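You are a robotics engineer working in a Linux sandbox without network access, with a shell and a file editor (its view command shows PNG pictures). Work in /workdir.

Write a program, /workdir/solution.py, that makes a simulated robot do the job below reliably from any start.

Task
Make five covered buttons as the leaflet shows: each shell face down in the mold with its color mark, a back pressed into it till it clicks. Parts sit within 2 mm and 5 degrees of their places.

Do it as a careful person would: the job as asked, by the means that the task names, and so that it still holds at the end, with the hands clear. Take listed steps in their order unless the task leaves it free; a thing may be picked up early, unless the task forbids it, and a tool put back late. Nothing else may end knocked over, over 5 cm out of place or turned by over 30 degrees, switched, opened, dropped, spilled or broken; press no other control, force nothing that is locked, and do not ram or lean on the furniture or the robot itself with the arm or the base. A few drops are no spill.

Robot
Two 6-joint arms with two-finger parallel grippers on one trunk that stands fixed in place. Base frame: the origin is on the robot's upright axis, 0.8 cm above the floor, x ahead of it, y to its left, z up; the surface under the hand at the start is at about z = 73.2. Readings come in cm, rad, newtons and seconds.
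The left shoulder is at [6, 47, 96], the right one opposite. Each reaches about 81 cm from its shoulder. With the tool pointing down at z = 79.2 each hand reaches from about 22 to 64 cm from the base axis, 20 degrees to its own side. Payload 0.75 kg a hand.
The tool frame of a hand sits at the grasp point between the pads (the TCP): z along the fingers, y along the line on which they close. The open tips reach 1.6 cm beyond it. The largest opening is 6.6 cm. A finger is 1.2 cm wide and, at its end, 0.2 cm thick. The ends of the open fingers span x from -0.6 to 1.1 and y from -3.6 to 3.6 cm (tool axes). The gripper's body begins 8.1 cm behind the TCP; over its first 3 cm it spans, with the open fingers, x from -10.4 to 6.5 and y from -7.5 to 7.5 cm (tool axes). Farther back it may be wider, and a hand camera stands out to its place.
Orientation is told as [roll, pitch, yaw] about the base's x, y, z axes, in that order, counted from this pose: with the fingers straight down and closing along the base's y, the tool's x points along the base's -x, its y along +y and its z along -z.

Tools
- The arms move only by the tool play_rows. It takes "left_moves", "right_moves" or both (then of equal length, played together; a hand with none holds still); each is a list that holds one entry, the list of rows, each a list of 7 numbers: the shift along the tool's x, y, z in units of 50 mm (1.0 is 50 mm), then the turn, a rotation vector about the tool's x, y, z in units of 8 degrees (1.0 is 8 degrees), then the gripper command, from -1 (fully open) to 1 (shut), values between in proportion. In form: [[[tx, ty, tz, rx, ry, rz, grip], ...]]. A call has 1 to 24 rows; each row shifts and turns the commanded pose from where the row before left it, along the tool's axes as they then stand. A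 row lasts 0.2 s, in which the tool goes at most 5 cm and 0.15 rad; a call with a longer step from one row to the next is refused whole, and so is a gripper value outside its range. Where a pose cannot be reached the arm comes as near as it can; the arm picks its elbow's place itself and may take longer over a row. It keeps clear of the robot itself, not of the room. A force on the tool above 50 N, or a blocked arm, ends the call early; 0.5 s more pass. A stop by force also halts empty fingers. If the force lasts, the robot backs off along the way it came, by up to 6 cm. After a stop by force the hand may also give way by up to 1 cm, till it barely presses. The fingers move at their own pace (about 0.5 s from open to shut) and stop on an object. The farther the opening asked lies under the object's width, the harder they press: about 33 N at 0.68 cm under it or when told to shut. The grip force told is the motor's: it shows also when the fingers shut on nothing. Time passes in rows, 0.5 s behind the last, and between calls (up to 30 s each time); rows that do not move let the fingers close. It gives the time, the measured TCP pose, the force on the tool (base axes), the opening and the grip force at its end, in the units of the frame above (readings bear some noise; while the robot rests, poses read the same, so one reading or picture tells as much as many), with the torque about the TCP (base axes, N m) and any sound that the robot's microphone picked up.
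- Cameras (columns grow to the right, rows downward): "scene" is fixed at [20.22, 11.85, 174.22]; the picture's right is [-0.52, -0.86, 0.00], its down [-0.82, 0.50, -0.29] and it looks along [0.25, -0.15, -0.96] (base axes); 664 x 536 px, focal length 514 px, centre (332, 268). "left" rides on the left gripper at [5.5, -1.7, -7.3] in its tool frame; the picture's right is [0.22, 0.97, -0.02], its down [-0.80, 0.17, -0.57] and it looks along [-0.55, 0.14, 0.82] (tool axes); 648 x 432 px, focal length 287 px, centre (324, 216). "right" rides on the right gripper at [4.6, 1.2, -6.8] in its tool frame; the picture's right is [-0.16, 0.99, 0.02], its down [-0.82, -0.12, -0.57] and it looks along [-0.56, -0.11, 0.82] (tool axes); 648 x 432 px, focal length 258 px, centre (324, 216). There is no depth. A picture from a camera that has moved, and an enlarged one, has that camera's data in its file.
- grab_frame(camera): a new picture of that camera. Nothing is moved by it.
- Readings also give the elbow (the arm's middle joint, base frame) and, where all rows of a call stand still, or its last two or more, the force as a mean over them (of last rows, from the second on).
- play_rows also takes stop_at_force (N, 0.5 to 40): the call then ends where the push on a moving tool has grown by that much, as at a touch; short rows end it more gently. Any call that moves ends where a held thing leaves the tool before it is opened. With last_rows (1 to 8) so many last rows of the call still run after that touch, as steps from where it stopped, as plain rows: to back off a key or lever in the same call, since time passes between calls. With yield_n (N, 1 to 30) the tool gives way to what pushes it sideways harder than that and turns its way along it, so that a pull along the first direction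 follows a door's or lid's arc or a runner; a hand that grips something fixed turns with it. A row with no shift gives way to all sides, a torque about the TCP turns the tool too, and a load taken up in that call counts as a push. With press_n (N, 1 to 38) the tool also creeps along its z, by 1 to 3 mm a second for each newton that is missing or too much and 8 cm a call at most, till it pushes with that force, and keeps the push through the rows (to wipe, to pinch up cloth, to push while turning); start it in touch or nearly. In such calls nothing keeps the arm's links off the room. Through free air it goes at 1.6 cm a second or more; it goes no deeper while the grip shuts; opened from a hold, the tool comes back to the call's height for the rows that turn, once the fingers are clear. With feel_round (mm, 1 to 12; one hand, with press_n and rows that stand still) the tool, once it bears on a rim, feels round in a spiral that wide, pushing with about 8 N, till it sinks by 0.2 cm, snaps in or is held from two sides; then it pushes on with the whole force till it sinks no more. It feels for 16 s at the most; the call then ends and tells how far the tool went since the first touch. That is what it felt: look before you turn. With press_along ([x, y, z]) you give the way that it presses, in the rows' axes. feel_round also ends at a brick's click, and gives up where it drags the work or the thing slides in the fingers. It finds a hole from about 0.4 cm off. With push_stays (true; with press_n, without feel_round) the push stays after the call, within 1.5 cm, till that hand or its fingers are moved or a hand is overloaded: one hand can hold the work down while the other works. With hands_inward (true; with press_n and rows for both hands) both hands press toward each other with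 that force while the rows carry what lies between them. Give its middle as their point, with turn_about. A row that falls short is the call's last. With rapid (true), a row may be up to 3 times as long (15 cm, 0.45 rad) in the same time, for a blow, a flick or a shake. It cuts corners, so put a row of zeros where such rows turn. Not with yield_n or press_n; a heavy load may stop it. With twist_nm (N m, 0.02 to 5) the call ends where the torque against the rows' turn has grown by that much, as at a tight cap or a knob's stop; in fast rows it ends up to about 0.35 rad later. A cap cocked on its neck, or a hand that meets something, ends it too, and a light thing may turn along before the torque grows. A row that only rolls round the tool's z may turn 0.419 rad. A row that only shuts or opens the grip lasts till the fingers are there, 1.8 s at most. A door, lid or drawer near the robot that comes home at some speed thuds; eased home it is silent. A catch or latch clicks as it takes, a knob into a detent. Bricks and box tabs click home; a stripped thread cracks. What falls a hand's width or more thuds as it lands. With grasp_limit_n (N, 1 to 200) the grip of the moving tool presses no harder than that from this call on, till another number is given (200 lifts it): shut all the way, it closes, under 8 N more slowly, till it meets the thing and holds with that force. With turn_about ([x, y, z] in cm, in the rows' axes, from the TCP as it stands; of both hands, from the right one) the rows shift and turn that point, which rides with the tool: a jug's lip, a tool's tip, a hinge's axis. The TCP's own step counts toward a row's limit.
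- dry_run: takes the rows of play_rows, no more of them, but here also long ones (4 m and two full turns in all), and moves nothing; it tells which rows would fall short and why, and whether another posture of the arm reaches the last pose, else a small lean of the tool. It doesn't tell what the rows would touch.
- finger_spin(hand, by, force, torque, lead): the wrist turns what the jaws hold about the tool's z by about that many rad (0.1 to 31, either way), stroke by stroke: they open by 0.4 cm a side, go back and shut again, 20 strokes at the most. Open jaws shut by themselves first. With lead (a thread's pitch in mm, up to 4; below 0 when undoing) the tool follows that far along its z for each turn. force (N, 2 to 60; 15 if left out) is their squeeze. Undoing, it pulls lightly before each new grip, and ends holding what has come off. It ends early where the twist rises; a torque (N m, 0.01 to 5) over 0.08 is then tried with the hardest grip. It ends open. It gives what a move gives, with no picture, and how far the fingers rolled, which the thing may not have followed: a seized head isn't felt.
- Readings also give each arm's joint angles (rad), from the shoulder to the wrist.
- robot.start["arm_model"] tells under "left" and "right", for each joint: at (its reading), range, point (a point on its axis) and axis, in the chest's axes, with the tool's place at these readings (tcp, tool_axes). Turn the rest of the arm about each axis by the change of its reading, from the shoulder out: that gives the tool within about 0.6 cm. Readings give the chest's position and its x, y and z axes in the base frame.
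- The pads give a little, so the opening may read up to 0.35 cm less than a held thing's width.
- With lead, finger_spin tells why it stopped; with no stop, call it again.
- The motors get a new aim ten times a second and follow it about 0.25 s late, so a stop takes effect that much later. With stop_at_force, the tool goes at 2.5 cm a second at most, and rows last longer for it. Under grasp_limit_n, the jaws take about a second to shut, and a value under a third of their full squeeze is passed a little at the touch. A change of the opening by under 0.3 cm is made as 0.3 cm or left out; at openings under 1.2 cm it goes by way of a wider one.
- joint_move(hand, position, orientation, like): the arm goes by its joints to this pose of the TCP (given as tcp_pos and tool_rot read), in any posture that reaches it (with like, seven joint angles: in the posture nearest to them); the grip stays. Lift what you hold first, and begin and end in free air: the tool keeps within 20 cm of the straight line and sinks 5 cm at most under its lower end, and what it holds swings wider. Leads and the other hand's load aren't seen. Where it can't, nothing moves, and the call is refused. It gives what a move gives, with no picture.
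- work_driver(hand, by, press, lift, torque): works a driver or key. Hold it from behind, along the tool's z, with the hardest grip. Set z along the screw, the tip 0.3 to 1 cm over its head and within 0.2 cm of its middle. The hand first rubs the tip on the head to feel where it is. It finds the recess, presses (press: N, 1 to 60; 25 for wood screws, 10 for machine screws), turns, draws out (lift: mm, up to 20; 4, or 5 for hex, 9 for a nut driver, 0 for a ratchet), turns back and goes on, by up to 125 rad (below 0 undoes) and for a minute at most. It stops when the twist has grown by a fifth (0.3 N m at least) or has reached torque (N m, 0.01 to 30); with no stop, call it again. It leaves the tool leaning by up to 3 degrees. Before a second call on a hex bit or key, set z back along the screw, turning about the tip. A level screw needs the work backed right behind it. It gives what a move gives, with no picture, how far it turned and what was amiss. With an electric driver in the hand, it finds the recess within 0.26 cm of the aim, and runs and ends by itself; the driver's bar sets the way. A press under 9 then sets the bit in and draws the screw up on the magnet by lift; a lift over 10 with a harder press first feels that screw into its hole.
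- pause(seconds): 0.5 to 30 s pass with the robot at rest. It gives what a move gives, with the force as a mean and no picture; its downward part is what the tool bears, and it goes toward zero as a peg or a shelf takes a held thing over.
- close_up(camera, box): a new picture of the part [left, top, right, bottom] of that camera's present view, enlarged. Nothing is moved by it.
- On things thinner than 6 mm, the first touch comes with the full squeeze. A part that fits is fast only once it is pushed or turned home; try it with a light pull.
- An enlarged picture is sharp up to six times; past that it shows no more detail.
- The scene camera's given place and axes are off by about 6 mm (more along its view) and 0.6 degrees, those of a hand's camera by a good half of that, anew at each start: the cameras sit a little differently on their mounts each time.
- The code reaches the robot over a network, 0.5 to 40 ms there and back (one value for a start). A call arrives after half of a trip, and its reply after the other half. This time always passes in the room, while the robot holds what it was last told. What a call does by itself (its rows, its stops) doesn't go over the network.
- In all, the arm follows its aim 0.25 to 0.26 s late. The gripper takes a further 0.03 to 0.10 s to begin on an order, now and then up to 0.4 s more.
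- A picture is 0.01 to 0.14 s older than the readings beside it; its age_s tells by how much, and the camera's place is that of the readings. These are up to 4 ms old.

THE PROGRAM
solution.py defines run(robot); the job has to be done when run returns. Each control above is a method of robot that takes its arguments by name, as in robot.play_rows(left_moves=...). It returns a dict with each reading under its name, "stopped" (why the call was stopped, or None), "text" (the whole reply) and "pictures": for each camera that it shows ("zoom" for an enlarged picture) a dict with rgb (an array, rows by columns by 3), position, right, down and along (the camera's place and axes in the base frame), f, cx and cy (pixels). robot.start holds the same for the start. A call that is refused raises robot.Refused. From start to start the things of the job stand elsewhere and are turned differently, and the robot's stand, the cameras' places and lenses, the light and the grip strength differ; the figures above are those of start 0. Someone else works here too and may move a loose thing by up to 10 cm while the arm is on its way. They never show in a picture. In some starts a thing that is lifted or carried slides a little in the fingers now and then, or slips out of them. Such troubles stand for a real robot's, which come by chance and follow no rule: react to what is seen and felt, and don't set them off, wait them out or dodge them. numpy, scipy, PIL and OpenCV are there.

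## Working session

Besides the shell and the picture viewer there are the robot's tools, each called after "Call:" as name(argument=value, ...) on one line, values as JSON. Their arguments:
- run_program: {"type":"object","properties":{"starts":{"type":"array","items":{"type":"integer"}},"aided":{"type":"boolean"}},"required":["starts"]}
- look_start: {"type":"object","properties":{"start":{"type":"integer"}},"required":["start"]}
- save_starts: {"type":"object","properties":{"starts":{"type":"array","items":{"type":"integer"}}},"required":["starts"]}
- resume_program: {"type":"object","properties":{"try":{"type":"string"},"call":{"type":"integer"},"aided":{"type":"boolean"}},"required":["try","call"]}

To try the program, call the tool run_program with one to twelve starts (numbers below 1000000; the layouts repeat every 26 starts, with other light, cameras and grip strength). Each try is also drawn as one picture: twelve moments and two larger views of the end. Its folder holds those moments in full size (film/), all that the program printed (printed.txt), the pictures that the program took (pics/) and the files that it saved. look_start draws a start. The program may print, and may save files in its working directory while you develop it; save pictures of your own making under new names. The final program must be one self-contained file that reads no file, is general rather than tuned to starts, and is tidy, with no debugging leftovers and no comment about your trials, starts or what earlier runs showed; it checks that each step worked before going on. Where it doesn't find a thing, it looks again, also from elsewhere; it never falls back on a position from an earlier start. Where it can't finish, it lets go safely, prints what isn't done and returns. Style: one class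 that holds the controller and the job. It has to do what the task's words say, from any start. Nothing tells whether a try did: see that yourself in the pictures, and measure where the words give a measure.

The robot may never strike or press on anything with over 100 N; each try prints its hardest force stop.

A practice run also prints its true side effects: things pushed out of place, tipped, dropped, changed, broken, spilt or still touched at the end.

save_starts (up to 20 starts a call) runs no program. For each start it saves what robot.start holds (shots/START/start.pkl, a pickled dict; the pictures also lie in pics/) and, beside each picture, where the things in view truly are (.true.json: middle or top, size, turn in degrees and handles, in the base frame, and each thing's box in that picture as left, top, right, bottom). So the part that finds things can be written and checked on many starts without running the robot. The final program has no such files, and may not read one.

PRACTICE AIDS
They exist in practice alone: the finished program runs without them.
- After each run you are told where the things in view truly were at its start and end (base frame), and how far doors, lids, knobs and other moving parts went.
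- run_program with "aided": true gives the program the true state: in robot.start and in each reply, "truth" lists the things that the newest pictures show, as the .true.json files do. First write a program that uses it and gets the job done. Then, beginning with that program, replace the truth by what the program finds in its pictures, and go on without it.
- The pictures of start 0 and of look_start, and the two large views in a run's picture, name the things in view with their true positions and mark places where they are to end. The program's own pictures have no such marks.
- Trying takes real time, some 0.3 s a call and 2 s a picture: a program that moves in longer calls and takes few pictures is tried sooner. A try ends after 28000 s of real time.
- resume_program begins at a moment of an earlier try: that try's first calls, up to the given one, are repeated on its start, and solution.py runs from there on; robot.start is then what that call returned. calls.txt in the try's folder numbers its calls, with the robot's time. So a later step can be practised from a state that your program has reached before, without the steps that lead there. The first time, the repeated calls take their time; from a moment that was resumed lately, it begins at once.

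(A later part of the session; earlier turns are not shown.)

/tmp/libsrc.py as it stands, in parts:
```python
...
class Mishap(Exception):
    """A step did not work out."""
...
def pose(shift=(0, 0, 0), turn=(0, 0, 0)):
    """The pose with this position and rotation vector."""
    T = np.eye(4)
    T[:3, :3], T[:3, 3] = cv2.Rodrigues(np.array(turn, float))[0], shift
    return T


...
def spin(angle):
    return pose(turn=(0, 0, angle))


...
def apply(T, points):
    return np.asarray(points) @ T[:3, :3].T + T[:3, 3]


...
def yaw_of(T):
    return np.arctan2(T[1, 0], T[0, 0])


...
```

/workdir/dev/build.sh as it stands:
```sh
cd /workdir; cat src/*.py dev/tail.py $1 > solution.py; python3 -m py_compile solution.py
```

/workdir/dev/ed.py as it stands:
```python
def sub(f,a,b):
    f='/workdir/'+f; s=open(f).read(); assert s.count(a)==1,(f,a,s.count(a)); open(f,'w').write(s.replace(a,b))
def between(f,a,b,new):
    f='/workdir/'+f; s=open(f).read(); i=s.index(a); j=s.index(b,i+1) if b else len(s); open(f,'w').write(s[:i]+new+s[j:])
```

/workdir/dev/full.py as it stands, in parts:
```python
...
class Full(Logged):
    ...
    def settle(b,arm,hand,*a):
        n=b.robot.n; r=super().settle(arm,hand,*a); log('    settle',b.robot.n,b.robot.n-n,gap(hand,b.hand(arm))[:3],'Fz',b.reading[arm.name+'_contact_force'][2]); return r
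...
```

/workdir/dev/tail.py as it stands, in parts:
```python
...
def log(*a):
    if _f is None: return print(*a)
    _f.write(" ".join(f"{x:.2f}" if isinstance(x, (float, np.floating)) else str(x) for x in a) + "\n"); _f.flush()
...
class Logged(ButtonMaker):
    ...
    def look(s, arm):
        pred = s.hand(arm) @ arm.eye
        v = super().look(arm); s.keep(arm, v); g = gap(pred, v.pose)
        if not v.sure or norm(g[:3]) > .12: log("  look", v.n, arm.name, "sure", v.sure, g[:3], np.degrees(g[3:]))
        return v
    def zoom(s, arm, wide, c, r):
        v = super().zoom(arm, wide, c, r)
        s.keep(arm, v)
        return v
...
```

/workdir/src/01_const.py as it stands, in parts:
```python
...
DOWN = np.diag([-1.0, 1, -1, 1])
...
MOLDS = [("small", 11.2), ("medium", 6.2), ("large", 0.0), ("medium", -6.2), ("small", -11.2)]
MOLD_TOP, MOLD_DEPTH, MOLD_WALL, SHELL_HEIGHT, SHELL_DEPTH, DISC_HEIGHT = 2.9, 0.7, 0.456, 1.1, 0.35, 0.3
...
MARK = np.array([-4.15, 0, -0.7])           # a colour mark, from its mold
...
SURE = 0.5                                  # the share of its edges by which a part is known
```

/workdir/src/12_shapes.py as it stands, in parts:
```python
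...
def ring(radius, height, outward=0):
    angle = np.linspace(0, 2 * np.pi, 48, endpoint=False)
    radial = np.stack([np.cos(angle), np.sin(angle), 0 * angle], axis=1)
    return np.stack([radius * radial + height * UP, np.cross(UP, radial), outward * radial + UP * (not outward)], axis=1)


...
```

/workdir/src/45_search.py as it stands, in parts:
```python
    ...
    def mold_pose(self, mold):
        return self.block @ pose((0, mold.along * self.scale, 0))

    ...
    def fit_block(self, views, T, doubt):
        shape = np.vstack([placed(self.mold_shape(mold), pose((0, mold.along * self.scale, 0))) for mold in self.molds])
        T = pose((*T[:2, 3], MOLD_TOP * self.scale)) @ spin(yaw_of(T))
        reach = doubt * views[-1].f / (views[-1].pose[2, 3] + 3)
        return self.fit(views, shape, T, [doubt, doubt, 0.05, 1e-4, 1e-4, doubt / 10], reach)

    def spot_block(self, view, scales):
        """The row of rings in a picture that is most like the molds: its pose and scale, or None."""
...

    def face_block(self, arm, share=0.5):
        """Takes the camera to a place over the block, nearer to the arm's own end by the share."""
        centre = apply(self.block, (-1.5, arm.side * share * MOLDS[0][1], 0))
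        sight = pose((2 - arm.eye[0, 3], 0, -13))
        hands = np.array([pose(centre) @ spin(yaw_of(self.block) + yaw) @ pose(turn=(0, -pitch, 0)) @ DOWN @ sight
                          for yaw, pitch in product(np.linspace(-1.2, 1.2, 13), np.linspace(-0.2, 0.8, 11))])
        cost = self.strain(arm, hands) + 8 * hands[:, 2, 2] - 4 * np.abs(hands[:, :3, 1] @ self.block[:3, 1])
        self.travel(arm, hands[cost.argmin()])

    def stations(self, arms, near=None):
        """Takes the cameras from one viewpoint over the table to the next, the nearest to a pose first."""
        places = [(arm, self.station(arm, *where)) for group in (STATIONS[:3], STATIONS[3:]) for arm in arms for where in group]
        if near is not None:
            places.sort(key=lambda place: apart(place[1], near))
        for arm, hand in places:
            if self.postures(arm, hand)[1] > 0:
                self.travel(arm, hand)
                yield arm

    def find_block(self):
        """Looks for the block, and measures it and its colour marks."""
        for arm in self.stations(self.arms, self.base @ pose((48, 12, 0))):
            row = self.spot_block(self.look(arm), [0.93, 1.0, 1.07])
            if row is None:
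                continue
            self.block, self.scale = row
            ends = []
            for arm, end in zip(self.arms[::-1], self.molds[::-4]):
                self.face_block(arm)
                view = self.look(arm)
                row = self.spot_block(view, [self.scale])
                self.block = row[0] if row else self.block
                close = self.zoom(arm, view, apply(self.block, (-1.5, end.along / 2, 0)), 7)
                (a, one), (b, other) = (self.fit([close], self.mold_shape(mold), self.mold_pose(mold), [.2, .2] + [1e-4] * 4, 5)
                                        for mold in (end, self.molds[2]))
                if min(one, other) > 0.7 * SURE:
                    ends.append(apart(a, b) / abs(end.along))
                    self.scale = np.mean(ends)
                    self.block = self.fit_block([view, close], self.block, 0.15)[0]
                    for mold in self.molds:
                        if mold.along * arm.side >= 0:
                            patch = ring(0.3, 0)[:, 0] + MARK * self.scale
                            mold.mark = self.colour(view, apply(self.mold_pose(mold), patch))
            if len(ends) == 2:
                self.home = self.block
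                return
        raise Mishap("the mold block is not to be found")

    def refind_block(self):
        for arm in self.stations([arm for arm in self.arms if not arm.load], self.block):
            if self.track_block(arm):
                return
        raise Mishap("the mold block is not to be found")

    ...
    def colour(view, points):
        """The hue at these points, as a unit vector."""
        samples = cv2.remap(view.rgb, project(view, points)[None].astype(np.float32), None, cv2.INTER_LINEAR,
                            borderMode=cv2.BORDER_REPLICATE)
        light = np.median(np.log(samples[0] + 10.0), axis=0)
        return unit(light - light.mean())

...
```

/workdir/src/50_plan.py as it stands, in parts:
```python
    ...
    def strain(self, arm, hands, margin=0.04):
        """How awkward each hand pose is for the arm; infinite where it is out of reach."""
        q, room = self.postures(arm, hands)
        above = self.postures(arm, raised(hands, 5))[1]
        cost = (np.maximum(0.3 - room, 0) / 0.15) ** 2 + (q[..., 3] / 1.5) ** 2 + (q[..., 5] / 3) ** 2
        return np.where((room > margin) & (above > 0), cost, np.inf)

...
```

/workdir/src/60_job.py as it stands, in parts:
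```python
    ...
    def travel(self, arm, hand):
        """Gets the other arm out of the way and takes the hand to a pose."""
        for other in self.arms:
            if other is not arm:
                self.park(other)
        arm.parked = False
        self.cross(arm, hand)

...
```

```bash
                    part = self.fetchable(mold, kind)
                plan = self.take(part, mold)
                if plan.rest:
                    self.set_down(plan.arm, plan.rest)
                else:
                    self.install(plan.arm, mold)
            except Mishap as mishap:
                print("Trying again:", mishap)
            if getattr(mold, kind):
                return
        raise Mishap(f"a {mold.size} {kind} does not get to its seat")

    def work(self):
        self.base = self.find_mat()
        self.arms = [self.make_arm("left"), self.make_arm("right")]
        self.calibrate_hands()
        self.find_block()
        for size, kind in product(SHELL_RADIUS, ("shell", "back")):
            for mold in self.molds:
                if mold.size == size:
                    self.complete(mold, kind)
        for arm in self.arms:
            self.park(arm)
E
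python3 - <<'E'
import sys; sys.path.insert(0,'/workdir/dev')
from ed import *
sub('src/00_head.py','from itertools import product','from collections import Counter\nfrom itertools import combinations, product')
sub('src/15_init.py','self.loose, self.bad_spots = [], []','self.loose, self.bad_spots, self.disturbed, self.last_seen = [], [], False, None')
sub('src/20_arm.py','load=None,','load=None, parked=False,')
sub('src/12_shapes.py','LEANS =','SPINS = np.array([spin(k * np.pi / 12) for k in range(24)])\nLEANS =')
sub('src/01_const.py','SURE = 0.5 ','DETOUR, ASKEW = 4, 30                       # planning costs: a stop on the mat, a shank not in line\nSURE = 0.5 ')
sub('src/30_mat.py','RuntimeError','Mishap')
E
cat > dev/full.py <<'E'
def print(*a): log('PRINT',*a)
def fmt(x):
    if isinstance(x,np.ndarray): return show(x) if x.shape==(4,4) else str(x) if x.size<7 else '#'
    if isinstance(x,Record):
        d=vars(x)
        if 'kind' in d: return x.size+' '+x.kind
        if 'side' in d: return x.name
        if 'along' in d: return f'mold{x.along}'
        if 'rgb' in d: return f'v{d.get("n")}'
        if 'before' in d: return f'plan({x.arm.name} {x.cost:.1f} w{x.width:.1f} pitch{np.degrees(np.arcsin(-x.after[2,0])):.0f} skew{np.degrees(norm(gap(x.before,x.after)[3:])):.0f} z{x.after[2,3]:.2f} rest={bool(d.get("rest"))})'
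        return '.'
    if isinstance(x,(tuple,list)): return '('+' '.join(map(fmt,x))+')' if len(x)<5 else '*'
    return f'{x:.2f}' if isinstance(x,(float,np.floating)) else str(x)
class Full(Logged):
    def near(b,part,T):
        c=[t for t in b.robot.truth or [] if 'button '+part.kind in t['name']]
        if not c or T is None: return ''
        t=min(c,key=lambda t:norm(apply(b.base,t['centre'])[:2]-T[:2,3])); return f"true {apply(b.base,t['centre'])[:2]} d{t['size'][0]} yaw {t['yaw']+np.degrees(yaw_of(b.base)):.0f} tilt {t['tilt']}"
    def recognise(b,view,part,T,within,doubt=.3,leans=(np.eye(4),)):
        r=super().recognise(view,part,T,within,doubt,leans); b.views[view.n].setdefault('rec',[]).append((part.kind,part.size,T,within,doubt,len(leans),r,b.scale))
        log('    rec',fmt(view),fmt(part),len(leans),fmt(r),b.near(part,r[0]) if r[1]>.35 else ''); return r
    def settle(b,arm,hand,*a):
        n=b.robot.n; r=super().settle(arm,hand,*a); log('    settle',b.robot.n,b.robot.n-n,gap(hand,b.hand(arm))[:3],'Fz',b.reading[arm.name+'_contact_force'][2]); return r
    def grip(b,arm,*a):
        r=super().grip(arm,*a); log('    grip',b.robot.n,b.width(arm),b.reading[arm.name+'_gripper_force']); return r
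    def measure_load(b,arm,*a):
        super().measure_load(arm,*a); g=gap(arm.load.planned,arm.load.held); log('    held',g[:3],np.degrees(g[3:]))
    def play(b,arm,*a,**k):
        r=super().play(arm,*a,**k)
        if getattr(b,'goal',None) is not None and b.reading[arm.name+'_contact_force'][2]>5: log('      press',b.robot.n,gap(b.goal,b.hand(arm))[:3],b.reading[arm.name+'_contact_force'])
        return r
    def bring_over(b,*a):
        b.goal=None; b.goal=super().bring_over(*a); return b.goal
    def let_go(b,*a):
        b.goal=None; return super().let_go(*a)
    def install(b,arm,mold):
        p=arm.load.part; super().install(arm,mold); log('  SEATED',fmt(p),fmt(mold),show(inverse(b.seat(mold,p.kind))@p.pose))
def wrap(name,pre):
    def f(b,*a,**k):
        if pre: log(f'{name} n={b.robot.n} t={b.reading["t"]:.0f} cpu={time.process_time():.0f}',*map(fmt,a))
        r=getattr(ButtonMaker,name)(b,*a,**k)
        if not pre: log('   ',name,b.robot.n,*[fmt(x) for x in a if not isinstance(x,np.ndarray)],'->',fmt(r))
        return r
    setattr(Full,name,f)
for n in 'complete take set_down press_back seat_shell scan find_block refind_block pull_block'.split(): wrap(n,1)
for n in 'route fit_block spot_block calibrate_fingers colour'.split(): wrap(n,0)
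def run(robot):
    b=Full(robot)
    try: b.work()
    except Exception: log(traceback.format_exc())
    log('END',b.scale,[(bool(m.shell),bool(m.back)) for m in b.molds]); b.dump()
E
sh dev/build.sh dev/full.py; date
```

```text
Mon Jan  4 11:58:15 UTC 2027
```

Call:
run_program(starts=[55], aided=true)

```text
start 55: the program ran to its end; ended at 39 s after 28 calls; force stops 0; side effects: none; picture: runs/016_start55/film.png
truly, at the start (base frame, cm): mold block middle [44.3, 3.9, 74.6], turned -82.0 degrees; button shell middle [46.4, 32.6, 75.3], turned -82.0 degrees; button shell middle [39.7, 24.2, 75.3], turned -82.0 degrees; button shell middle [54.3, 29.1, 75.3], turned -82.0 degrees; button shell middle [38.7, 31.6, 75.3], turned -82.0 degrees; button shell middle [47.4, 25.2, 75.3], turned -82.0 degrees; small button back middle [66.2, -17.0, 74.7], turned -67.0 degrees; medium button back middle [49.9, -30.1, 74.7], turned 116.0 degrees; large button back middle [62.2, -25.6, 74.7], turned -38.0 degrees; medium button back middle [41.9, -31.8, 74.5], turned 123.0 degrees; small button back middle [55.9, -28.7, 74.7], turned 131.0 degrees; shell board middle [46.3, 30.9, 73.9], turned -82.0 degrees; backs board middle [53.9, -21.8, 73.6], turned -89.0 degrees
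truly, at the end (base frame, cm): mold block middle [44.3, 3.9, 74.6], turned -82.0 degrees; button shell middle [46.4, 32.6, 75.3], turned -82.0 degrees; button shell middle [39.7, 24.2, 75.3], turned -82.0 degrees; button shell middle [54.3, 29.1, 75.3], turned -82.0 degrees; button shell middle [38.7, 31.6, 75.3], turned -82.0 degrees; button shell middle [47.4, 25.2, 75.3], turned -82.0 degrees; small button back middle [66.2, -17.0, 74.7], turned -67.0 degrees; medium button back middle [49.9, -30.1, 74.7], turned 116.0 degrees; large button back middle [62.2, -25.6, 74.7], turned -38.0 degrees; medium button back middle [41.9, -31.8, 74.5], turned 123.0 degrees; small button back middle [55.9, -28.7, 74.7], turned 131.0 degrees; shell board middle [46.3, 30.9, 73.9], turned -82.0 degrees; backs board middle [53.9, -21.8, 73.6], turned -89.0 degrees; folded yellow t-shirt middle [41.0, 59.5, 76.2], turned -81.0 degrees; folded yellow t-shirt middle [41.9, 60.0, 74.1], turned -84.0 degrees; button leaflet middle [77.0, 11.2, 85.9], turned -82.0 degrees
```

```bash
cd /workdir; grep -v "look.*sure True" runs/016_start55/log.txt | cut -c1-200 | head -120
```

```text
    calibrate_fingers 12 right * -> 0.98
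    calibrate_fingers 22 left * -> 0.94
find_block n=22 t=30 cpu=2
    spot_block 24 v24 (0.93 1.00 1.07) -> ([48.14 -7.55  2.9 ] yaw 0.0 tilt 0.0 1.02)
    spot_block 27 v27 (1.02) -> ([48.14 -7.64  2.95] yaw 0.0 tilt 0.0 1.00)
    fit_block 28 (v27 v28) 0.15 -> ([48.11 -7.65  2.97] yaw -0.0 tilt 0.0 0.61)
Traceback (most recent call last):
  File "solution.py", line 1324, in run
    try: b.work()
         ~~~~~~^^
  File "solution.py", line 1231, in work
    self.find_block()
    ~~~~~~~~~~~~~~~^^
  File "solution.py", line 1316, in f
    r=getattr(ButtonMaker,name)(b,*a,**k)
  File "solution.py", line 795, in find_block
    mold.mark = self.colour(view, apply(self.mold_pose(mold), patch))
                ~~~~~~~~~~~^^^^^^^^^^^^^^^^^^^^^^^^^^^^^^^^^^^^^^^^^^
  File "solution.py", line 1316, in f
    r=getattr(ButtonMaker,name)(b,*a,**k)
TypeError: ButtonMaker.colour() takes 2 positional arguments but 3 were given

END 1.00 [(False, False), (False, False), (False, False), (False, False), (False, False)]
```

```bash
cd /workdir && python3 - <<'E'
import sys; sys.path.insert(0,'/workdir/dev')
from ed import *
between('src/45_search.py','            ends = []','    def refind_block','''            scales = [self.measure_block(arm) for arm in self.arms[::-1]]
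            if all(scales):
                self.scale, self.home = np.mean(scales), self.block
                return
        raise Mishap("the mold block is not to be found")

    def measure_block(self, arm):
        """Looks at the arm's half of the block and reads its marks. Gives the things' scale, or None."""
        centre = apply(self.block, (-1.5, arm.side * MOLDS[0][1] / 2, 0))
        sight = pose((2 - arm.eye[0, 3], 0, -13))
        hands = np.array([pose(centre) @ spin(yaw_of(self.block) + yaw) @ pose(turn=(0, -pitch, 0)) @ DOWN @ sight
                          for yaw, pitch in product(np.linspace(-1.2, 1.2, 13), np.linspace(-0.2, 0.8, 11))])
        cost = self.strain(arm, hands) + 8 * hands[:, 2, 2] - 4 * np.abs(hands[:, :3, 1] @ self.block[:3, 1])
        self.travel(arm, hands[cost.argmin()])
        view = self.look(arm)
        row = self.spot_block(view, [self.scale])
        close, eye = self.zoom(arm, view, centre, 7), view.pose[:3, 3]
        T, _ = self.fit_block([view], row[0] if row else self.block, 0.4)
        T, share = self.fit_block([view, close], T, 0.2)
        if share < 0.7 * SURE:
            return None
        growth = eye[2] / (eye[2] - T[2, 3] + MOLD_TOP * self.scale)
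        self.block, self.scale = pose((growth - 1) * (T[:3, 3] - eye)) @ T, self.scale * growth
        for mold in self.molds:
            if mold.along * arm.side >= 0:
                mold.mark = self.colour(view, apply(self.mold_pose(mold), ring(0.3, 0)[:, 0] + MARK * self.scale))
        return self.scale

''')
between('src/45_search.py','    def face_block','    def stations','')
sub('src/45_search.py','[doubt, doubt, 0.05, 1e-4','[doubt, doubt, doubt, 1e-4')
sub('dev/full.py'," colour'.split()","'.split()")
sub('dev/full.py',"    def settle(","    def colour(b,*a):\n        r=super().colour(*a); log('    colour',r); return r\n    def settle(")
E
sh dev/build.sh dev/full.py; wc -l src/*.py | tail -1
```

```text
 1234 total
```

Call:
run_program(starts=[55], aided=true)

```text
start 55: the program ran to its end; ended at 47 s after 34 calls; force stops 0; side effects: none; picture: runs/017_start55/film.png
truly, at the start (base frame, cm): mold block middle [44.3, 3.9, 74.6], turned -82.0 degrees; button shell middle [46.4, 32.6, 75.3], turned -82.0 degrees; button shell middle [39.7, 24.2, 75.3], turned -82.0 degrees; button shell middle [54.3, 29.1, 75.3], turned -82.0 degrees; button shell middle [38.7, 31.6, 75.3], turned -82.0 degrees; button shell middle [47.4, 25.2, 75.3], turned -82.0 degrees; small button back middle [66.2, -17.0, 74.7], turned -67.0 degrees; medium button back middle [49.9, -30.1, 74.7], turned 116.0 degrees; large button back middle [62.2, -25.6, 74.7], turned -38.0 degrees; medium button back middle [41.9, -31.8, 74.5], turned 123.0 degrees; small button back middle [55.9, -28.7, 74.7], turned 131.0 degrees; shell board middle [46.3, 30.9, 73.9], turned -82.0 degrees; backs board middle [53.9, -21.8, 73.6], turned -89.0 degrees
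truly, at the end (base frame, cm): mold block middle [44.3, 3.9, 74.6], turned -82.0 degrees; button shell middle [46.4, 32.6, 75.3], turned -82.0 degrees; button shell middle [39.7, 24.2, 75.3], turned -82.0 degrees; button shell middle [54.3, 29.1, 75.3], turned -82.0 degrees; button shell middle [38.7, 31.6, 75.3], turned -82.0 degrees; button shell middle [47.4, 25.2, 75.3], turned -82.0 degrees; small button back middle [66.2, -17.0, 74.7], turned -67.0 degrees; medium button back middle [49.9, -30.1, 74.7], turned 116.0 degrees; large button back middle [62.2, -25.6, 74.7], turned -38.0 degrees; medium button back middle [41.9, -31.8, 74.5], turned 123.0 degrees; small button back middle [55.9, -28.7, 74.7], turned 131.0 degrees; shell board middle [46.3, 30.9, 73.9], turned -82.0 degrees; button leaflet middle [77.0, 11.2, 85.9], turned -82.0 degrees; backs board middle [53.9, -21.8, 73.6], turned -89.0 degrees; yellow t-shirt middle [71.5, 47.9, 76.7], its own corners (two of the hem, then the upper outer ends) [[79.3, 49.4, 73.6], [72.2, 47.6, 73.6], [65.3, 57.0, 73.6], [77.9, 41.0, 73.6]], the middle of its top edge [62.8, 49.1, 74.0], 20% lying open; sewing basket middle [71.6, 48.8, 77.0], turned -82.0 degrees
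```

```bash
cd /workdir; wc -l runs/017_start55/log.txt; grep -v "look.*sure True" runs/017_start55/log.txt | cut -c1-200 | head -100
```

```text
56 runs/017_start55/log.txt
    calibrate_fingers 12 right * -> 0.98
    calibrate_fingers 22 left * -> 0.95
find_block n=22 t=30 cpu=2
    spot_block 24 v24 (0.93 1.00 1.07) -> ([48.09 -7.6   2.9 ] yaw 0.0 tilt 0.0 1.00)
    spot_block 27 v27 (1.00) -> ([48.19 -7.64  2.9 ] yaw 0.0 tilt 0.0 1.01)
    fit_block 28 (v27) 0.40 -> ([48.11 -7.64  3.  ] yaw 0.0 tilt 0.0 0.59)
    fit_block 28 (v27 v28) 0.20 -> ([48.08 -7.65  2.99] yaw -0.0 tilt 0.0 0.61)
    colour [ 0.77 -0.16 -0.62]
    colour [ 0.5   0.31 -0.81]
    colour [ 0.18 -0.78  0.6 ]
    spot_block 31 v31 (1.00) -> ([48.21 -7.61  2.91] yaw 0.5 tilt 0.0 1.01)
    fit_block 32 (v31) 0.40 -> ([48.13 -7.6   2.93] yaw -0.1 tilt 0.0 0.69)
    fit_block 32 (v31 v32) 0.20 -> ([48.09 -7.58  2.91] yaw -0.3 tilt 0.0 0.66)
    colour [-0.44  0.82 -0.38]
    colour [-0.58 -0.2   0.79]
    colour [ 0.41  0.41 -0.82]
complete n=32 t=45 cpu=4 mold11.2 shell
scan n=33 t=47 cpu=4 left
Traceback (most recent call last):
  File "solution.py", line 1323, in run
    try: b.work()
         ~~~~~~^^
  File "solution.py", line 1232, in work
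    self.complete(mold, kind)
    ~~~~~~~~~~~~~^^^^^^^^^^^^
  File "solution.py", line 1315, in f
    r=getattr(ButtonMaker,name)(b,*a,**k)
  File "solution.py", line 1212, in complete
    part = self.fetchable(mold, kind)
  File "solution.py", line 1192, in fetchable
    self.scan(arm)
    ~~~~~~~~~^^^^^
  File "solution.py", line 1315, in f
    r=getattr(ButtonMaker,name)(b,*a,**k)
  File "solution.py", line 826, in scan
    for kind, size in self.missing():
                      ~~~~~~~~~~~~^^
  File "solution.py", line 819, in missing
    needed = Counter((kind, mold.size) for mold in self.molds for kind in ("shell", "back") if not getattr(mold, kind))
  File "solution.py", line 1247, in __init__
    def __init__(s, robot): s._r = robot; s.n = 0; s.start = robot.start; s.Refused = robot.Refused; s.truth = robot.start.get("truth")
                                                             ^^^^^^^^^^^
AttributeError: 'generator' object has no attribute 'start'

END 1.00 [(False, False), (False, False), (False, False), (False, False), (False, False)]
```

```bash
cd /workdir && ls src dev runs && wc -l src/* && cat src/00* src/01* src/10* src/12* src/15* src/20*
```

```text
dev:
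base0.py
base1.py
build.sh
dv.py
ed.py
exp1.py
exp2.py
exp3.py
exp4.py
exp5.py
exp6.py
fing.py
fing2.py
full.py
geo.py
grid.py
kin.py
lib.py
loc5.py
mont.py
stub.py
t1.py
t2.py
t3.py
t4.py
tail.py
u.py

runs:
003_start3
004_start3
005_start3
006_start3
006_start8
007_start0
008_start29
009_start0
010_start55
011_start55
012_start55
013_start16
013_start21
013_start22
013_start23
013_start24
013_start26
013_start3
013_start7
014_start55
015_start55
016_start55
017_start55

src:
00_head.py
01_const.py
10_math.py
12_shapes.py
15_init.py
20_arm.py
30_mat.py
40_fit.py
45_search.py
50_plan.py
60_job.py
   15 src/00_head.py
   29 src/01_const.py
   83 src/10_math.py
   75 src/12_shapes.py
    6 src/15_init.py
  185 src/20_arm.py
  159 src/30_mat.py
  132 src/40_fit.py
  184 src/45_search.py
  119 src/50_plan.py
  247 src/60_job.py
 1234 total
"""Makes five covered buttons: shells into their molds, backs pressed into the shells.

Lengths are in cm and poses are 4 x 4 matrices. The world frame is the ruled cutting mat: z = 0 on
the mat, x and y along its lines. Every hand picture is registered to these lines, which keeps both
arms calibrated. The "hand" frame has the tool's axes and lies between the very tips of the fingers.
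"""
from collections import Counter
from itertools import combinations, product
from types import SimpleNamespace as Record

import cv2
import numpy as np
from scipy import ndimage
from scipy.spatial.transform import Rotation

# The mat
CELL, CELLS_PER_BOLD_LINE, MAT_HEIGHT = 2.54, 6, 74.0

# The robot
JOINTS = [0, 1, 3, 4, 5, 6]                 # the third of the seven readings is a fixed joint
FINE_JOINTS = [1, 3, 4]                     # shoulder and wrist make the last millimetres
LAG_RISING = np.array([.003, .007, .006, .003, .006, .005])         # command minus angle, by friction
LAG_FALLING = np.array([-.003, -.023, -.005, -.003, -.008, -.005])
STIFFNESS = np.array([270, 270, 270, 70, 70, 70]) * 100.0           # N cm / rad
OPEN, TIP_BEYOND_TCP = 6.6, 1.6
DOWN = np.diag([-1.0, 1, -1, 1])
UP = np.array([0, 0, 1.0])

# The things at scale 1. Each has its origin in the middle of its rim's top; a back's x runs along its shank.
SHELL_RADIUS = {"small": 1.45, "medium": 1.9, "large": 2.4}
MOLDS = [("small", 11.2), ("medium", 6.2), ("large", 0.0), ("medium", -6.2), ("small", -11.2)]
MOLD_TOP, MOLD_DEPTH, MOLD_WALL, SHELL_HEIGHT, SHELL_DEPTH, DISC_HEIGHT = 2.9, 0.7, 0.456, 1.1, 0.35, 0.3
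SHANK = np.array([1.3, 0.5, 1.0])
MARK = np.array([-4.15, 0, -0.7])           # a colour mark, from its mold
BLOCK_MIDDLE, BLOCK_HALF = np.array([-0.9, 0, -0.7]), np.array([4.5, 14.05])

# Working
CLEAR_HEIGHT = 6.6                          # the fingertips cross the table this high
PARK = (26, 35)
STATIONS = [(47, 22, 18, 0, 0), (34, 20, 18, 0, -8), (59, 30, 16, -15, 12),         # x, y, z, yaw, pitch
            (48, 40, 18, -80, -15), (36, 2, 15, -60, 15), (53, 12, 15, -70, 20), (63, 42, 15, 0, 15),
            (30, 40, 18, 0, -15)]
DETOUR, ASKEW = 4, 30                       # planning costs: a stop on the mat, a shank not in line
SURE = 0.5                                  # the share of its edges by which a part is known


class Mishap(Exception):
    """A step did not work out."""


def norm(v):
    return np.linalg.norm(v, axis=-1)


def unit(v):
    return v / (norm(v)[..., None] + 1e-12)


def pose(shift=(0, 0, 0), turn=(0, 0, 0)):
    """The pose with this position and rotation vector."""
    T = np.eye(4)
    T[:3, :3], T[:3, 3] = cv2.Rodrigues(np.array(turn, float))[0], shift
    return T


def turn_of(T):
    return Rotation.from_matrix(T[:3, :3]).as_rotvec()


def spin(angle):
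    return pose(turn=(0, 0, angle))


def inverse(T):
    return np.linalg.inv(T)


def apply(T, points):
    return np.asarray(points) @ T[:3, :3].T + T[:3, 3]


def nudged(T, step):
    """T shifted by step[:3] and turned about its own origin by step[3:], both in the outer axes."""
    moved = pose(turn=step[3:]) @ T
    moved[:3, 3] = T[:3, 3] + step[:3]
    return moved


def gap(A, B):
    """The step that nudges A into B."""
    return np.r_[B[:3, 3] - A[:3, 3], turn_of(B[:3, :3] @ A[:3, :3].T)]


def apart(A, B):
    """The level distance between two poses."""
    return norm(A[:2, 3] - B[:2, 3])


def best_of(scored):
    return max(scored, key=lambda entry: entry[1])


def raised(T, height):
    return pose(UP * height) @ T


def tilt_of(T):
    return np.arccos(np.clip(T[2, 2], -1, 1))


def yaw_of(T):
    return np.arctan2(T[1, 0], T[0, 0])


def angle_about(axis, a, b):
    return np.arctan2((np.cross(a, b) * axis).sum(axis=-1), (a * b).sum(axis=-1))


def project(view, points):
    local = apply(inverse(view.pose), points)
    return view.centre + view.f * local[..., :2] / np.maximum(local[..., 2:], 0.1)


def robust_step(jacobian, residual, weight, width, damping=1e-6):
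    """One Gauss-Newton step that disregards residuals far beyond the width."""
    weighted = jacobian.T * (weight / (1 + (residual / width) ** 2) ** 2)
    return -np.linalg.solve(weighted @ jacobian + damping * np.eye(len(weighted)), weighted @ residual)


# A shape is an array of edge samples, each a point, the edge's direction and a face that shows the edge.

def ring(radius, height, outward=0):
    angle = np.linspace(0, 2 * np.pi, 48, endpoint=False)
    radial = np.stack([np.cos(angle), np.sin(angle), 0 * angle], axis=1)
    return np.stack([radius * radial + height * UP, np.cross(UP, radial), outward * radial + UP * (not outward)], axis=1)


def line(a, b, face, count=8):
    points = np.linspace(a, b, count + 2)[1:-1]
    return np.stack(np.broadcast_arrays(points, unit(np.subtract(b, a)), face), axis=1)


def placed(shape, T=np.eye(4), scale=1.0):
    shape = shape @ T[:3, :3].T
    shape[:, 0] = shape[:, 0] * scale + T[:3, 3]
    return shape


def mold_rings(radius):
    return np.vstack([ring(radius + MOLD_WALL, -0.03), ring(radius + 0.178, 0), ring(radius + 0.058, -0.12)])


def shell_rings(radius):
    return np.vstack([ring(radius, -0.07), ring(radius - 0.16, 0), ring(radius - 0.26, -0.1),
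                      ring(radius - 0.26, -SHELL_DEPTH, -1)])


def back_rings(radius):
    return np.vstack([ring(radius, -0.05), ring(radius - 0.05, 0), ring(radius - 0.205, 0), ring(0.8, 0),
                      ring(radius, -0.215, 1)])


def pleats_shape(radius):
    """The wavy edge of the cloth that is tucked into a shell."""
    angle = (np.arange(26)[:, None] + [-0.2, -0.07, 0.07, 0.2]).reshape(-1, 1) * np.pi / 13
    radial = np.hstack([np.cos(angle), np.sin(angle), 0 * angle])
    share = 0.62 + 0.04 * np.sin(13 * angle)
    run = unit(share * np.cross(UP, radial) + 0.52 * np.cos(13 * angle) * radial)
    return np.stack(np.broadcast_arrays(radius * share * radial - SHELL_DEPTH * UP, run, UP), axis=1)


def shank_shape():
    x, y, z = SHANK * (0.5, 0.5, 1)
    edges = []
    for a, b in product((-1, 1), repeat=2):
        edges += [line((a * x, b * y, 0), (a * x, b * y, z - 0.2), face) for face in ((a, 0, 0), (0, b, 0))]
        edges += [line((0, b * y, z), (a * (x - 0.2), b * y, z), UP), line((0, b * y, 0), (a * x, b * y, 0), (0, b, 0), 4)]
    return np.vstack(edges)


def finger_corners(side, width, length):
    """A fingertip's corners, indexed by tip or root, inner or outer face, far or camera's side."""
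    tip = np.array([[(x, side * (width / 2 + y), 0) for x in (-0.5, 0.5)] for y in (0, 0.14)])
    taper = np.array([[(x, side * y, -1) for x in (-0.37, 0.19)] for y in (0.1, 0.44)])
    return np.stack([tip, tip + length * taper])


def fingers_shape(width):
    edges = []
    for side in (-1, 1):
        tip, root = finger_corners(side, width, 1.2)
        edges += [line(a, b, -UP) for a, b in ((tip[0, 0], tip[0, 1]), (tip[0, 0], root[0, 0]), (tip[1, 1], root[1, 1]))]
    return np.vstack(edges)


SPINS = np.array([spin(k * np.pi / 12) for k in range(24)])
LEANS = [np.eye(4)] + [pose(turn=(tilt * np.cos(way), tilt * np.sin(way), 0))
                       for tilt, count in ((0.3, 6), (0.55, 12), (0.75, 14), (0.93, 16))
                       for way in np.arange(count) * 2 * np.pi / count]


class ButtonMaker:
    def __init__(self, robot):
        self.robot, self.reading, self.clicked = robot, robot.start, False
        self.random, self.scale = np.random.default_rng(0), 1.0
        self.base, self.arms, self.block, self.home, self.pulls = None, [], None, None, 0
        self.molds = [Record(size=size, along=along, mark=None, shell=None, back=None) for size, along in MOLDS]
        self.loose, self.bad_spots, self.disturbed, self.last_seen = [], [], False, None

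    # ------------------------------------------------------------------ arms

    def make_arm(self, name):
        start = self.robot.start
        model, chest = start["arm_model"][name], np.array(start["chest position"])
        arm = Record(name=name, side=1 if name == "left" else -1, opening=OPEN, load=None, parked=False,
                     zero=np.array(model["at"])[JOINTS], limits=np.array(model["range"])[JOINTS],
                     points=np.array(model["point"])[JOINTS] + chest, axes=unit(np.array(model["axis"])[JOINTS]),
                     tool=pose(model["tcp"] + chest, turn_of(np.array(model["tool_axes"]).T)))
        arm.mount = inverse(arm.tool) @ self.as_view(start["pictures"][name]).pose
        arm.eye = pose((0, 0, -TIP_BEYOND_TCP)) @ arm.mount
        # What the readings miss: joint offsets, a shift of the stand, a shift and turn of the camera.
        arm.error = np.zeros(15)
        arm.doubt = np.diag([.04, .02, .02, .07, .05, .05] + [1.2] * 3 + [.3] * 3 + [.008] * 3) ** 2
        arm.seen_at = arm.zero
        self.adopt_reading(arm)
        return arm

    @staticmethod
    def forward(arm, q):
        """The tool's pose as the robot reckons it, and its Jacobian."""
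        T, axes, points = np.eye(4), np.empty((6, 3)), np.empty((6, 3))
        for i in range(6):
            axes[i], points[i] = T[:3, :3] @ arm.axes[i], apply(T, arm.points[i])
            T = T @ pose(turn=arm.axes[i] * (q[i] - arm.zero[i]))
            T[:3, 3] = points[i] - T[:3, :3] @ arm.points[i]
        T = T @ arm.tool
        return T, np.vstack([np.cross(axes, T[:3, 3] - points).T, axes.T])

    def true_forward(self, arm, q):
        """The hand's calibrated pose on the mat, and its Jacobian."""
        tool, J = self.forward(arm, q + arm.error[:6])
        tool = pose(arm.error[6:9]) @ self.base @ tool
        hand = tool @ nudged(arm.mount, arm.error[9:]) @ inverse(arm.eye)
        shifts, turns = self.base[:3, :3] @ J[:3], self.base[:3, :3] @ J[3:]
        return hand, np.vstack([shifts + np.cross(turns.T, hand[:3, 3] - tool[:3, 3]).T, turns])

    @staticmethod
    def solve(forward, arm, goal, q):
        """Joint angles near q for the goal, and by how much they miss it."""
        scale = np.array([1, 1, 1, 20, 20, 20.0])
        for _ in range(25):
            T, J = forward(arm, q)
            miss, J = gap(T, goal) * scale, J * scale[:, None]
            if norm(miss) < 1e-3:
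                break
            step = np.linalg.solve(J.T @ J + (0.01 + norm(miss)) * np.eye(6), J.T @ miss)
            q = q + step / max(1, np.abs(step).max() / 0.4)
        return q, norm(miss)

    def read_tool(self, arm):
        turn = Rotation.from_euler("xyz", self.reading[arm.name + "_tool_rot"]).as_rotvec()
        return pose(self.reading[arm.name + "_tcp_pos"], turn) @ DOWN

    def joints(self, arm, tool=None):
        """The joint angles, refined by the finer reading of the tool's pose."""
        rough = np.array(self.reading[arm.name + "_joint angles"])[JOINTS]
        return self.solve(self.forward, arm, self.read_tool(arm) if tool is None else tool, rough)[0]

    def hand(self, arm):
        return self.true_forward(arm, self.joints(arm))[0]

    def width(self, arm):
        return self.reading[arm.name + "_gripper_width"]

    def adopt_reading(self, arm):
        arm.sent, arm.aim = self.read_tool(arm), self.joints(arm)

    @staticmethod
    def angles(arm, tools):
        """The angles between the links, with the elbow up, for any array of tool poses."""
        upper, fore, hand = norm(np.diff(np.vstack([arm.points[[1, 2, 4]], arm.tool[:3, 3]]), axis=0))
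        closing, pointing, tcp = np.moveaxis(tools[..., :3, 1:], -1, 0)
        out = tcp - hand * pointing - arm.points[1]
        span, bearing = norm(out), np.arctan2(out[..., 1], out[..., 0])
        slope = np.arcsin(out[..., 2] / span)
        rise, fall = (np.arccos(np.clip((a * a + span * span - b * b) / (2 * a * span), -1, 1))
                      for a, b in ((upper, fore), (fore, upper)))
        ahead = unit(out * (1, 1, 0))
        forearm = ahead * np.cos(slope - fall)[..., None] + UP * np.sin(slope - fall)[..., None]
        hinge = unit(np.cross(forearm, pointing))
        return np.stack([-arm.side * bearing, -slope - rise, rise + fall,
                         -arm.side * angle_about(forearm, np.cross(UP, ahead), hinge),
                         angle_about(hinge, forearm, pointing),
                         -arm.side * angle_about(pointing, hinge, closing)], axis=-1)

    def postures(self, arm, hands):
        """Joint angles for any array of hand poses, and by how much they stay within their ranges."""
        tools = inverse(pose(arm.error[6:9]) @ self.base) @ hands @ arm.eye @ inverse(nudged(arm.mount, arm.error[9:]))
        angles = self.angles(arm, tools) - arm.error[:6]
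        q = angles + arm.zero - self.angles(arm, arm.tool)
        room = np.minimum(q - arm.limits[:, 0], arm.limits[:, 1] - q).min(axis=-1)
        return q, np.minimum.reduce([room, angles[..., 2] - 0.2, q[..., 4] - 0.25])

    def play(self, arm, aims, rest=1):
        """Sends the arm through these commanded joint angles, a row each. False if it was stopped."""
        way = [arm.aim]
        for aim in list(aims) + [aims[-1]] * rest:
            step = gap(self.forward(arm, way[-1])[0], self.forward(arm, aim)[0])
            way.extend(np.linspace(way[-1], aim, int(max(norm(step[:3]) / 4.7, norm(step[3:]) / 0.141)) + 2)[1:])
        for first in range(1, len(way), 24):
            rows = []
            for arm.aim in way[first:first + 24]:
                tool = self.forward(arm, arm.aim)[0]
                step, arm.sent = inverse(arm.sent) @ tool, tool
                row = np.r_[step[:3, 3] / 5, turn_of(step) / np.radians(8), 1 - 2 * arm.opening / OPEN]
                rows.append(np.round(row, 7).tolist())
            self.reading = self.robot.play_rows(**{arm.name + "_moves": [rows]})
            self.clicked |= any(sound in self.reading["text"].partition("heard")[2] for sound in ("snap", "click"))
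            if self.reading["stopped"]:
                self.adopt_reading(arm)
                return False
        return True

    def glide(self, arm, aim, pace=3.5, rest=1):
        """Takes the command along a straight line to the aim, by pace cm a row at most."""
        begin, end = arm.sent[:3, 3], self.forward(arm, aim)[0][:3, 3]
        count = int(norm(end - begin) / pace) + 1
        while True:
            shares = np.linspace(0, 1, count + 1)[:, None]
            seeds = arm.aim + shares * (aim - arm.aim)
            tools = [self.forward(arm, q)[0] for q in seeds]
            widest = max(norm(gap(a, b)[3:]) for a, b in zip(tools, tools[1:]))
            if widest < 0.14:
                break
            count = int(count * widest / 0.14) + 1
        for tool, share in zip(tools, shares):
            tool[:3, 3] = begin + share * (end - begin)
        way = [self.solve(self.forward, arm, tool, q) + (q,) for tool, q in zip(tools[1:-1], seeds[1:-1])]
        straight = all(miss < 0.05 for _, miss, _ in way)
        return self.play(arm, [exact if straight else q for exact, _, q in way] + [aim], rest)

    def level_way(self, arm, begin, end, pace=3.5):
        """Joint angles, a row each, for a straight way on which the hand turns about the vertical; or None."""
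        turn = yaw_of(end @ inverse(begin))
        lean = gap(spin(turn) @ begin, end)[3:]
        shift = end[:3, 3] - begin[:3, 3]
        for turn in (turn, turn - np.copysign(2 * np.pi, turn)):
            count = int(max(norm(shift) / pace, (abs(turn) + norm(lean)) / 0.11)) + 1
            hands = [pose(begin[:3, 3] + share * shift) @ spin((share - 1) * turn) @ pose(turn=(share - 1) * lean)
                     @ pose(turn=turn_of(end)) for share in np.linspace(0, 1, count + 1)]
            q, room = self.postures(arm, np.array(hands))
            if room[1:].min() > -0.03 and np.abs(np.diff(q, axis=0)).max() < 0.5:
                return q[1:]
        return None

    def move(self, arm, hand, pace=3.5, rest=1):
        """Moves the hand to a pose, leading each joint by its friction."""
        goal, room = self.postures(arm, hand)
        if room < -0.12:
            raise Mishap(f"the {arm.name} arm cannot reach that far")
        goal, now = self.solve(self.true_forward, arm, hand, goal)[0], self.joints(arm)
        aim = goal + np.clip(arm.aim - now + 4 * (goal - now), LAG_FALLING, LAG_RISING)
        way = self.level_way(arm, self.true_forward(arm, now)[0], hand, pace)
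        if way is None or len(way) < 3:
            arrived = self.glide(arm, aim, pace, rest)
        else:
            arrived = self.play(arm, way + np.linspace(arm.aim - now, aim - way[-1], len(way) + 1)[1:], rest)
        if not arrived:
            raise Mishap(f"the {arm.name} arm was stopped: {self.reading['stopped']}")

    def settle(self, arm, hand, sideways=0.04, vertical=0.06, tries=8):
        """Brings the fingertips the last millimetres to a pose. False if the arm was stopped."""
        for _ in range(tries):
            q = self.joints(arm)
            now, J = self.true_forward(arm, q)
            miss = hand[:3, 3] - now[:3, 3]
            if norm(miss[:2]) < sideways and abs(miss[2]) < vertical:
                break
            step = np.zeros(6)
            step[FINE_JOINTS] = 0.8 * np.linalg.solve(J[:3, FINE_JOINTS], miss)
            if abs(step[1] * J[2, 1]) < vertical / 2:
                step[1] = 0
            else:
                lead = arm.aim[1] - q[1]
                taken_up = max(lead, LAG_RISING[1] - .004) if step[1] > 0 else min(lead, LAG_FALLING[1] + .004)
                step[1] += taken_up - lead
            if not self.glide(arm, arm.aim + step, 0.6, rest=0):
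                return False
        return True

    def grip(self, arm, opening, rows=2):
        arm.opening = float(np.clip(opening, 0, OPEN))
        return self.play(arm, [arm.aim], rows - 1)
```

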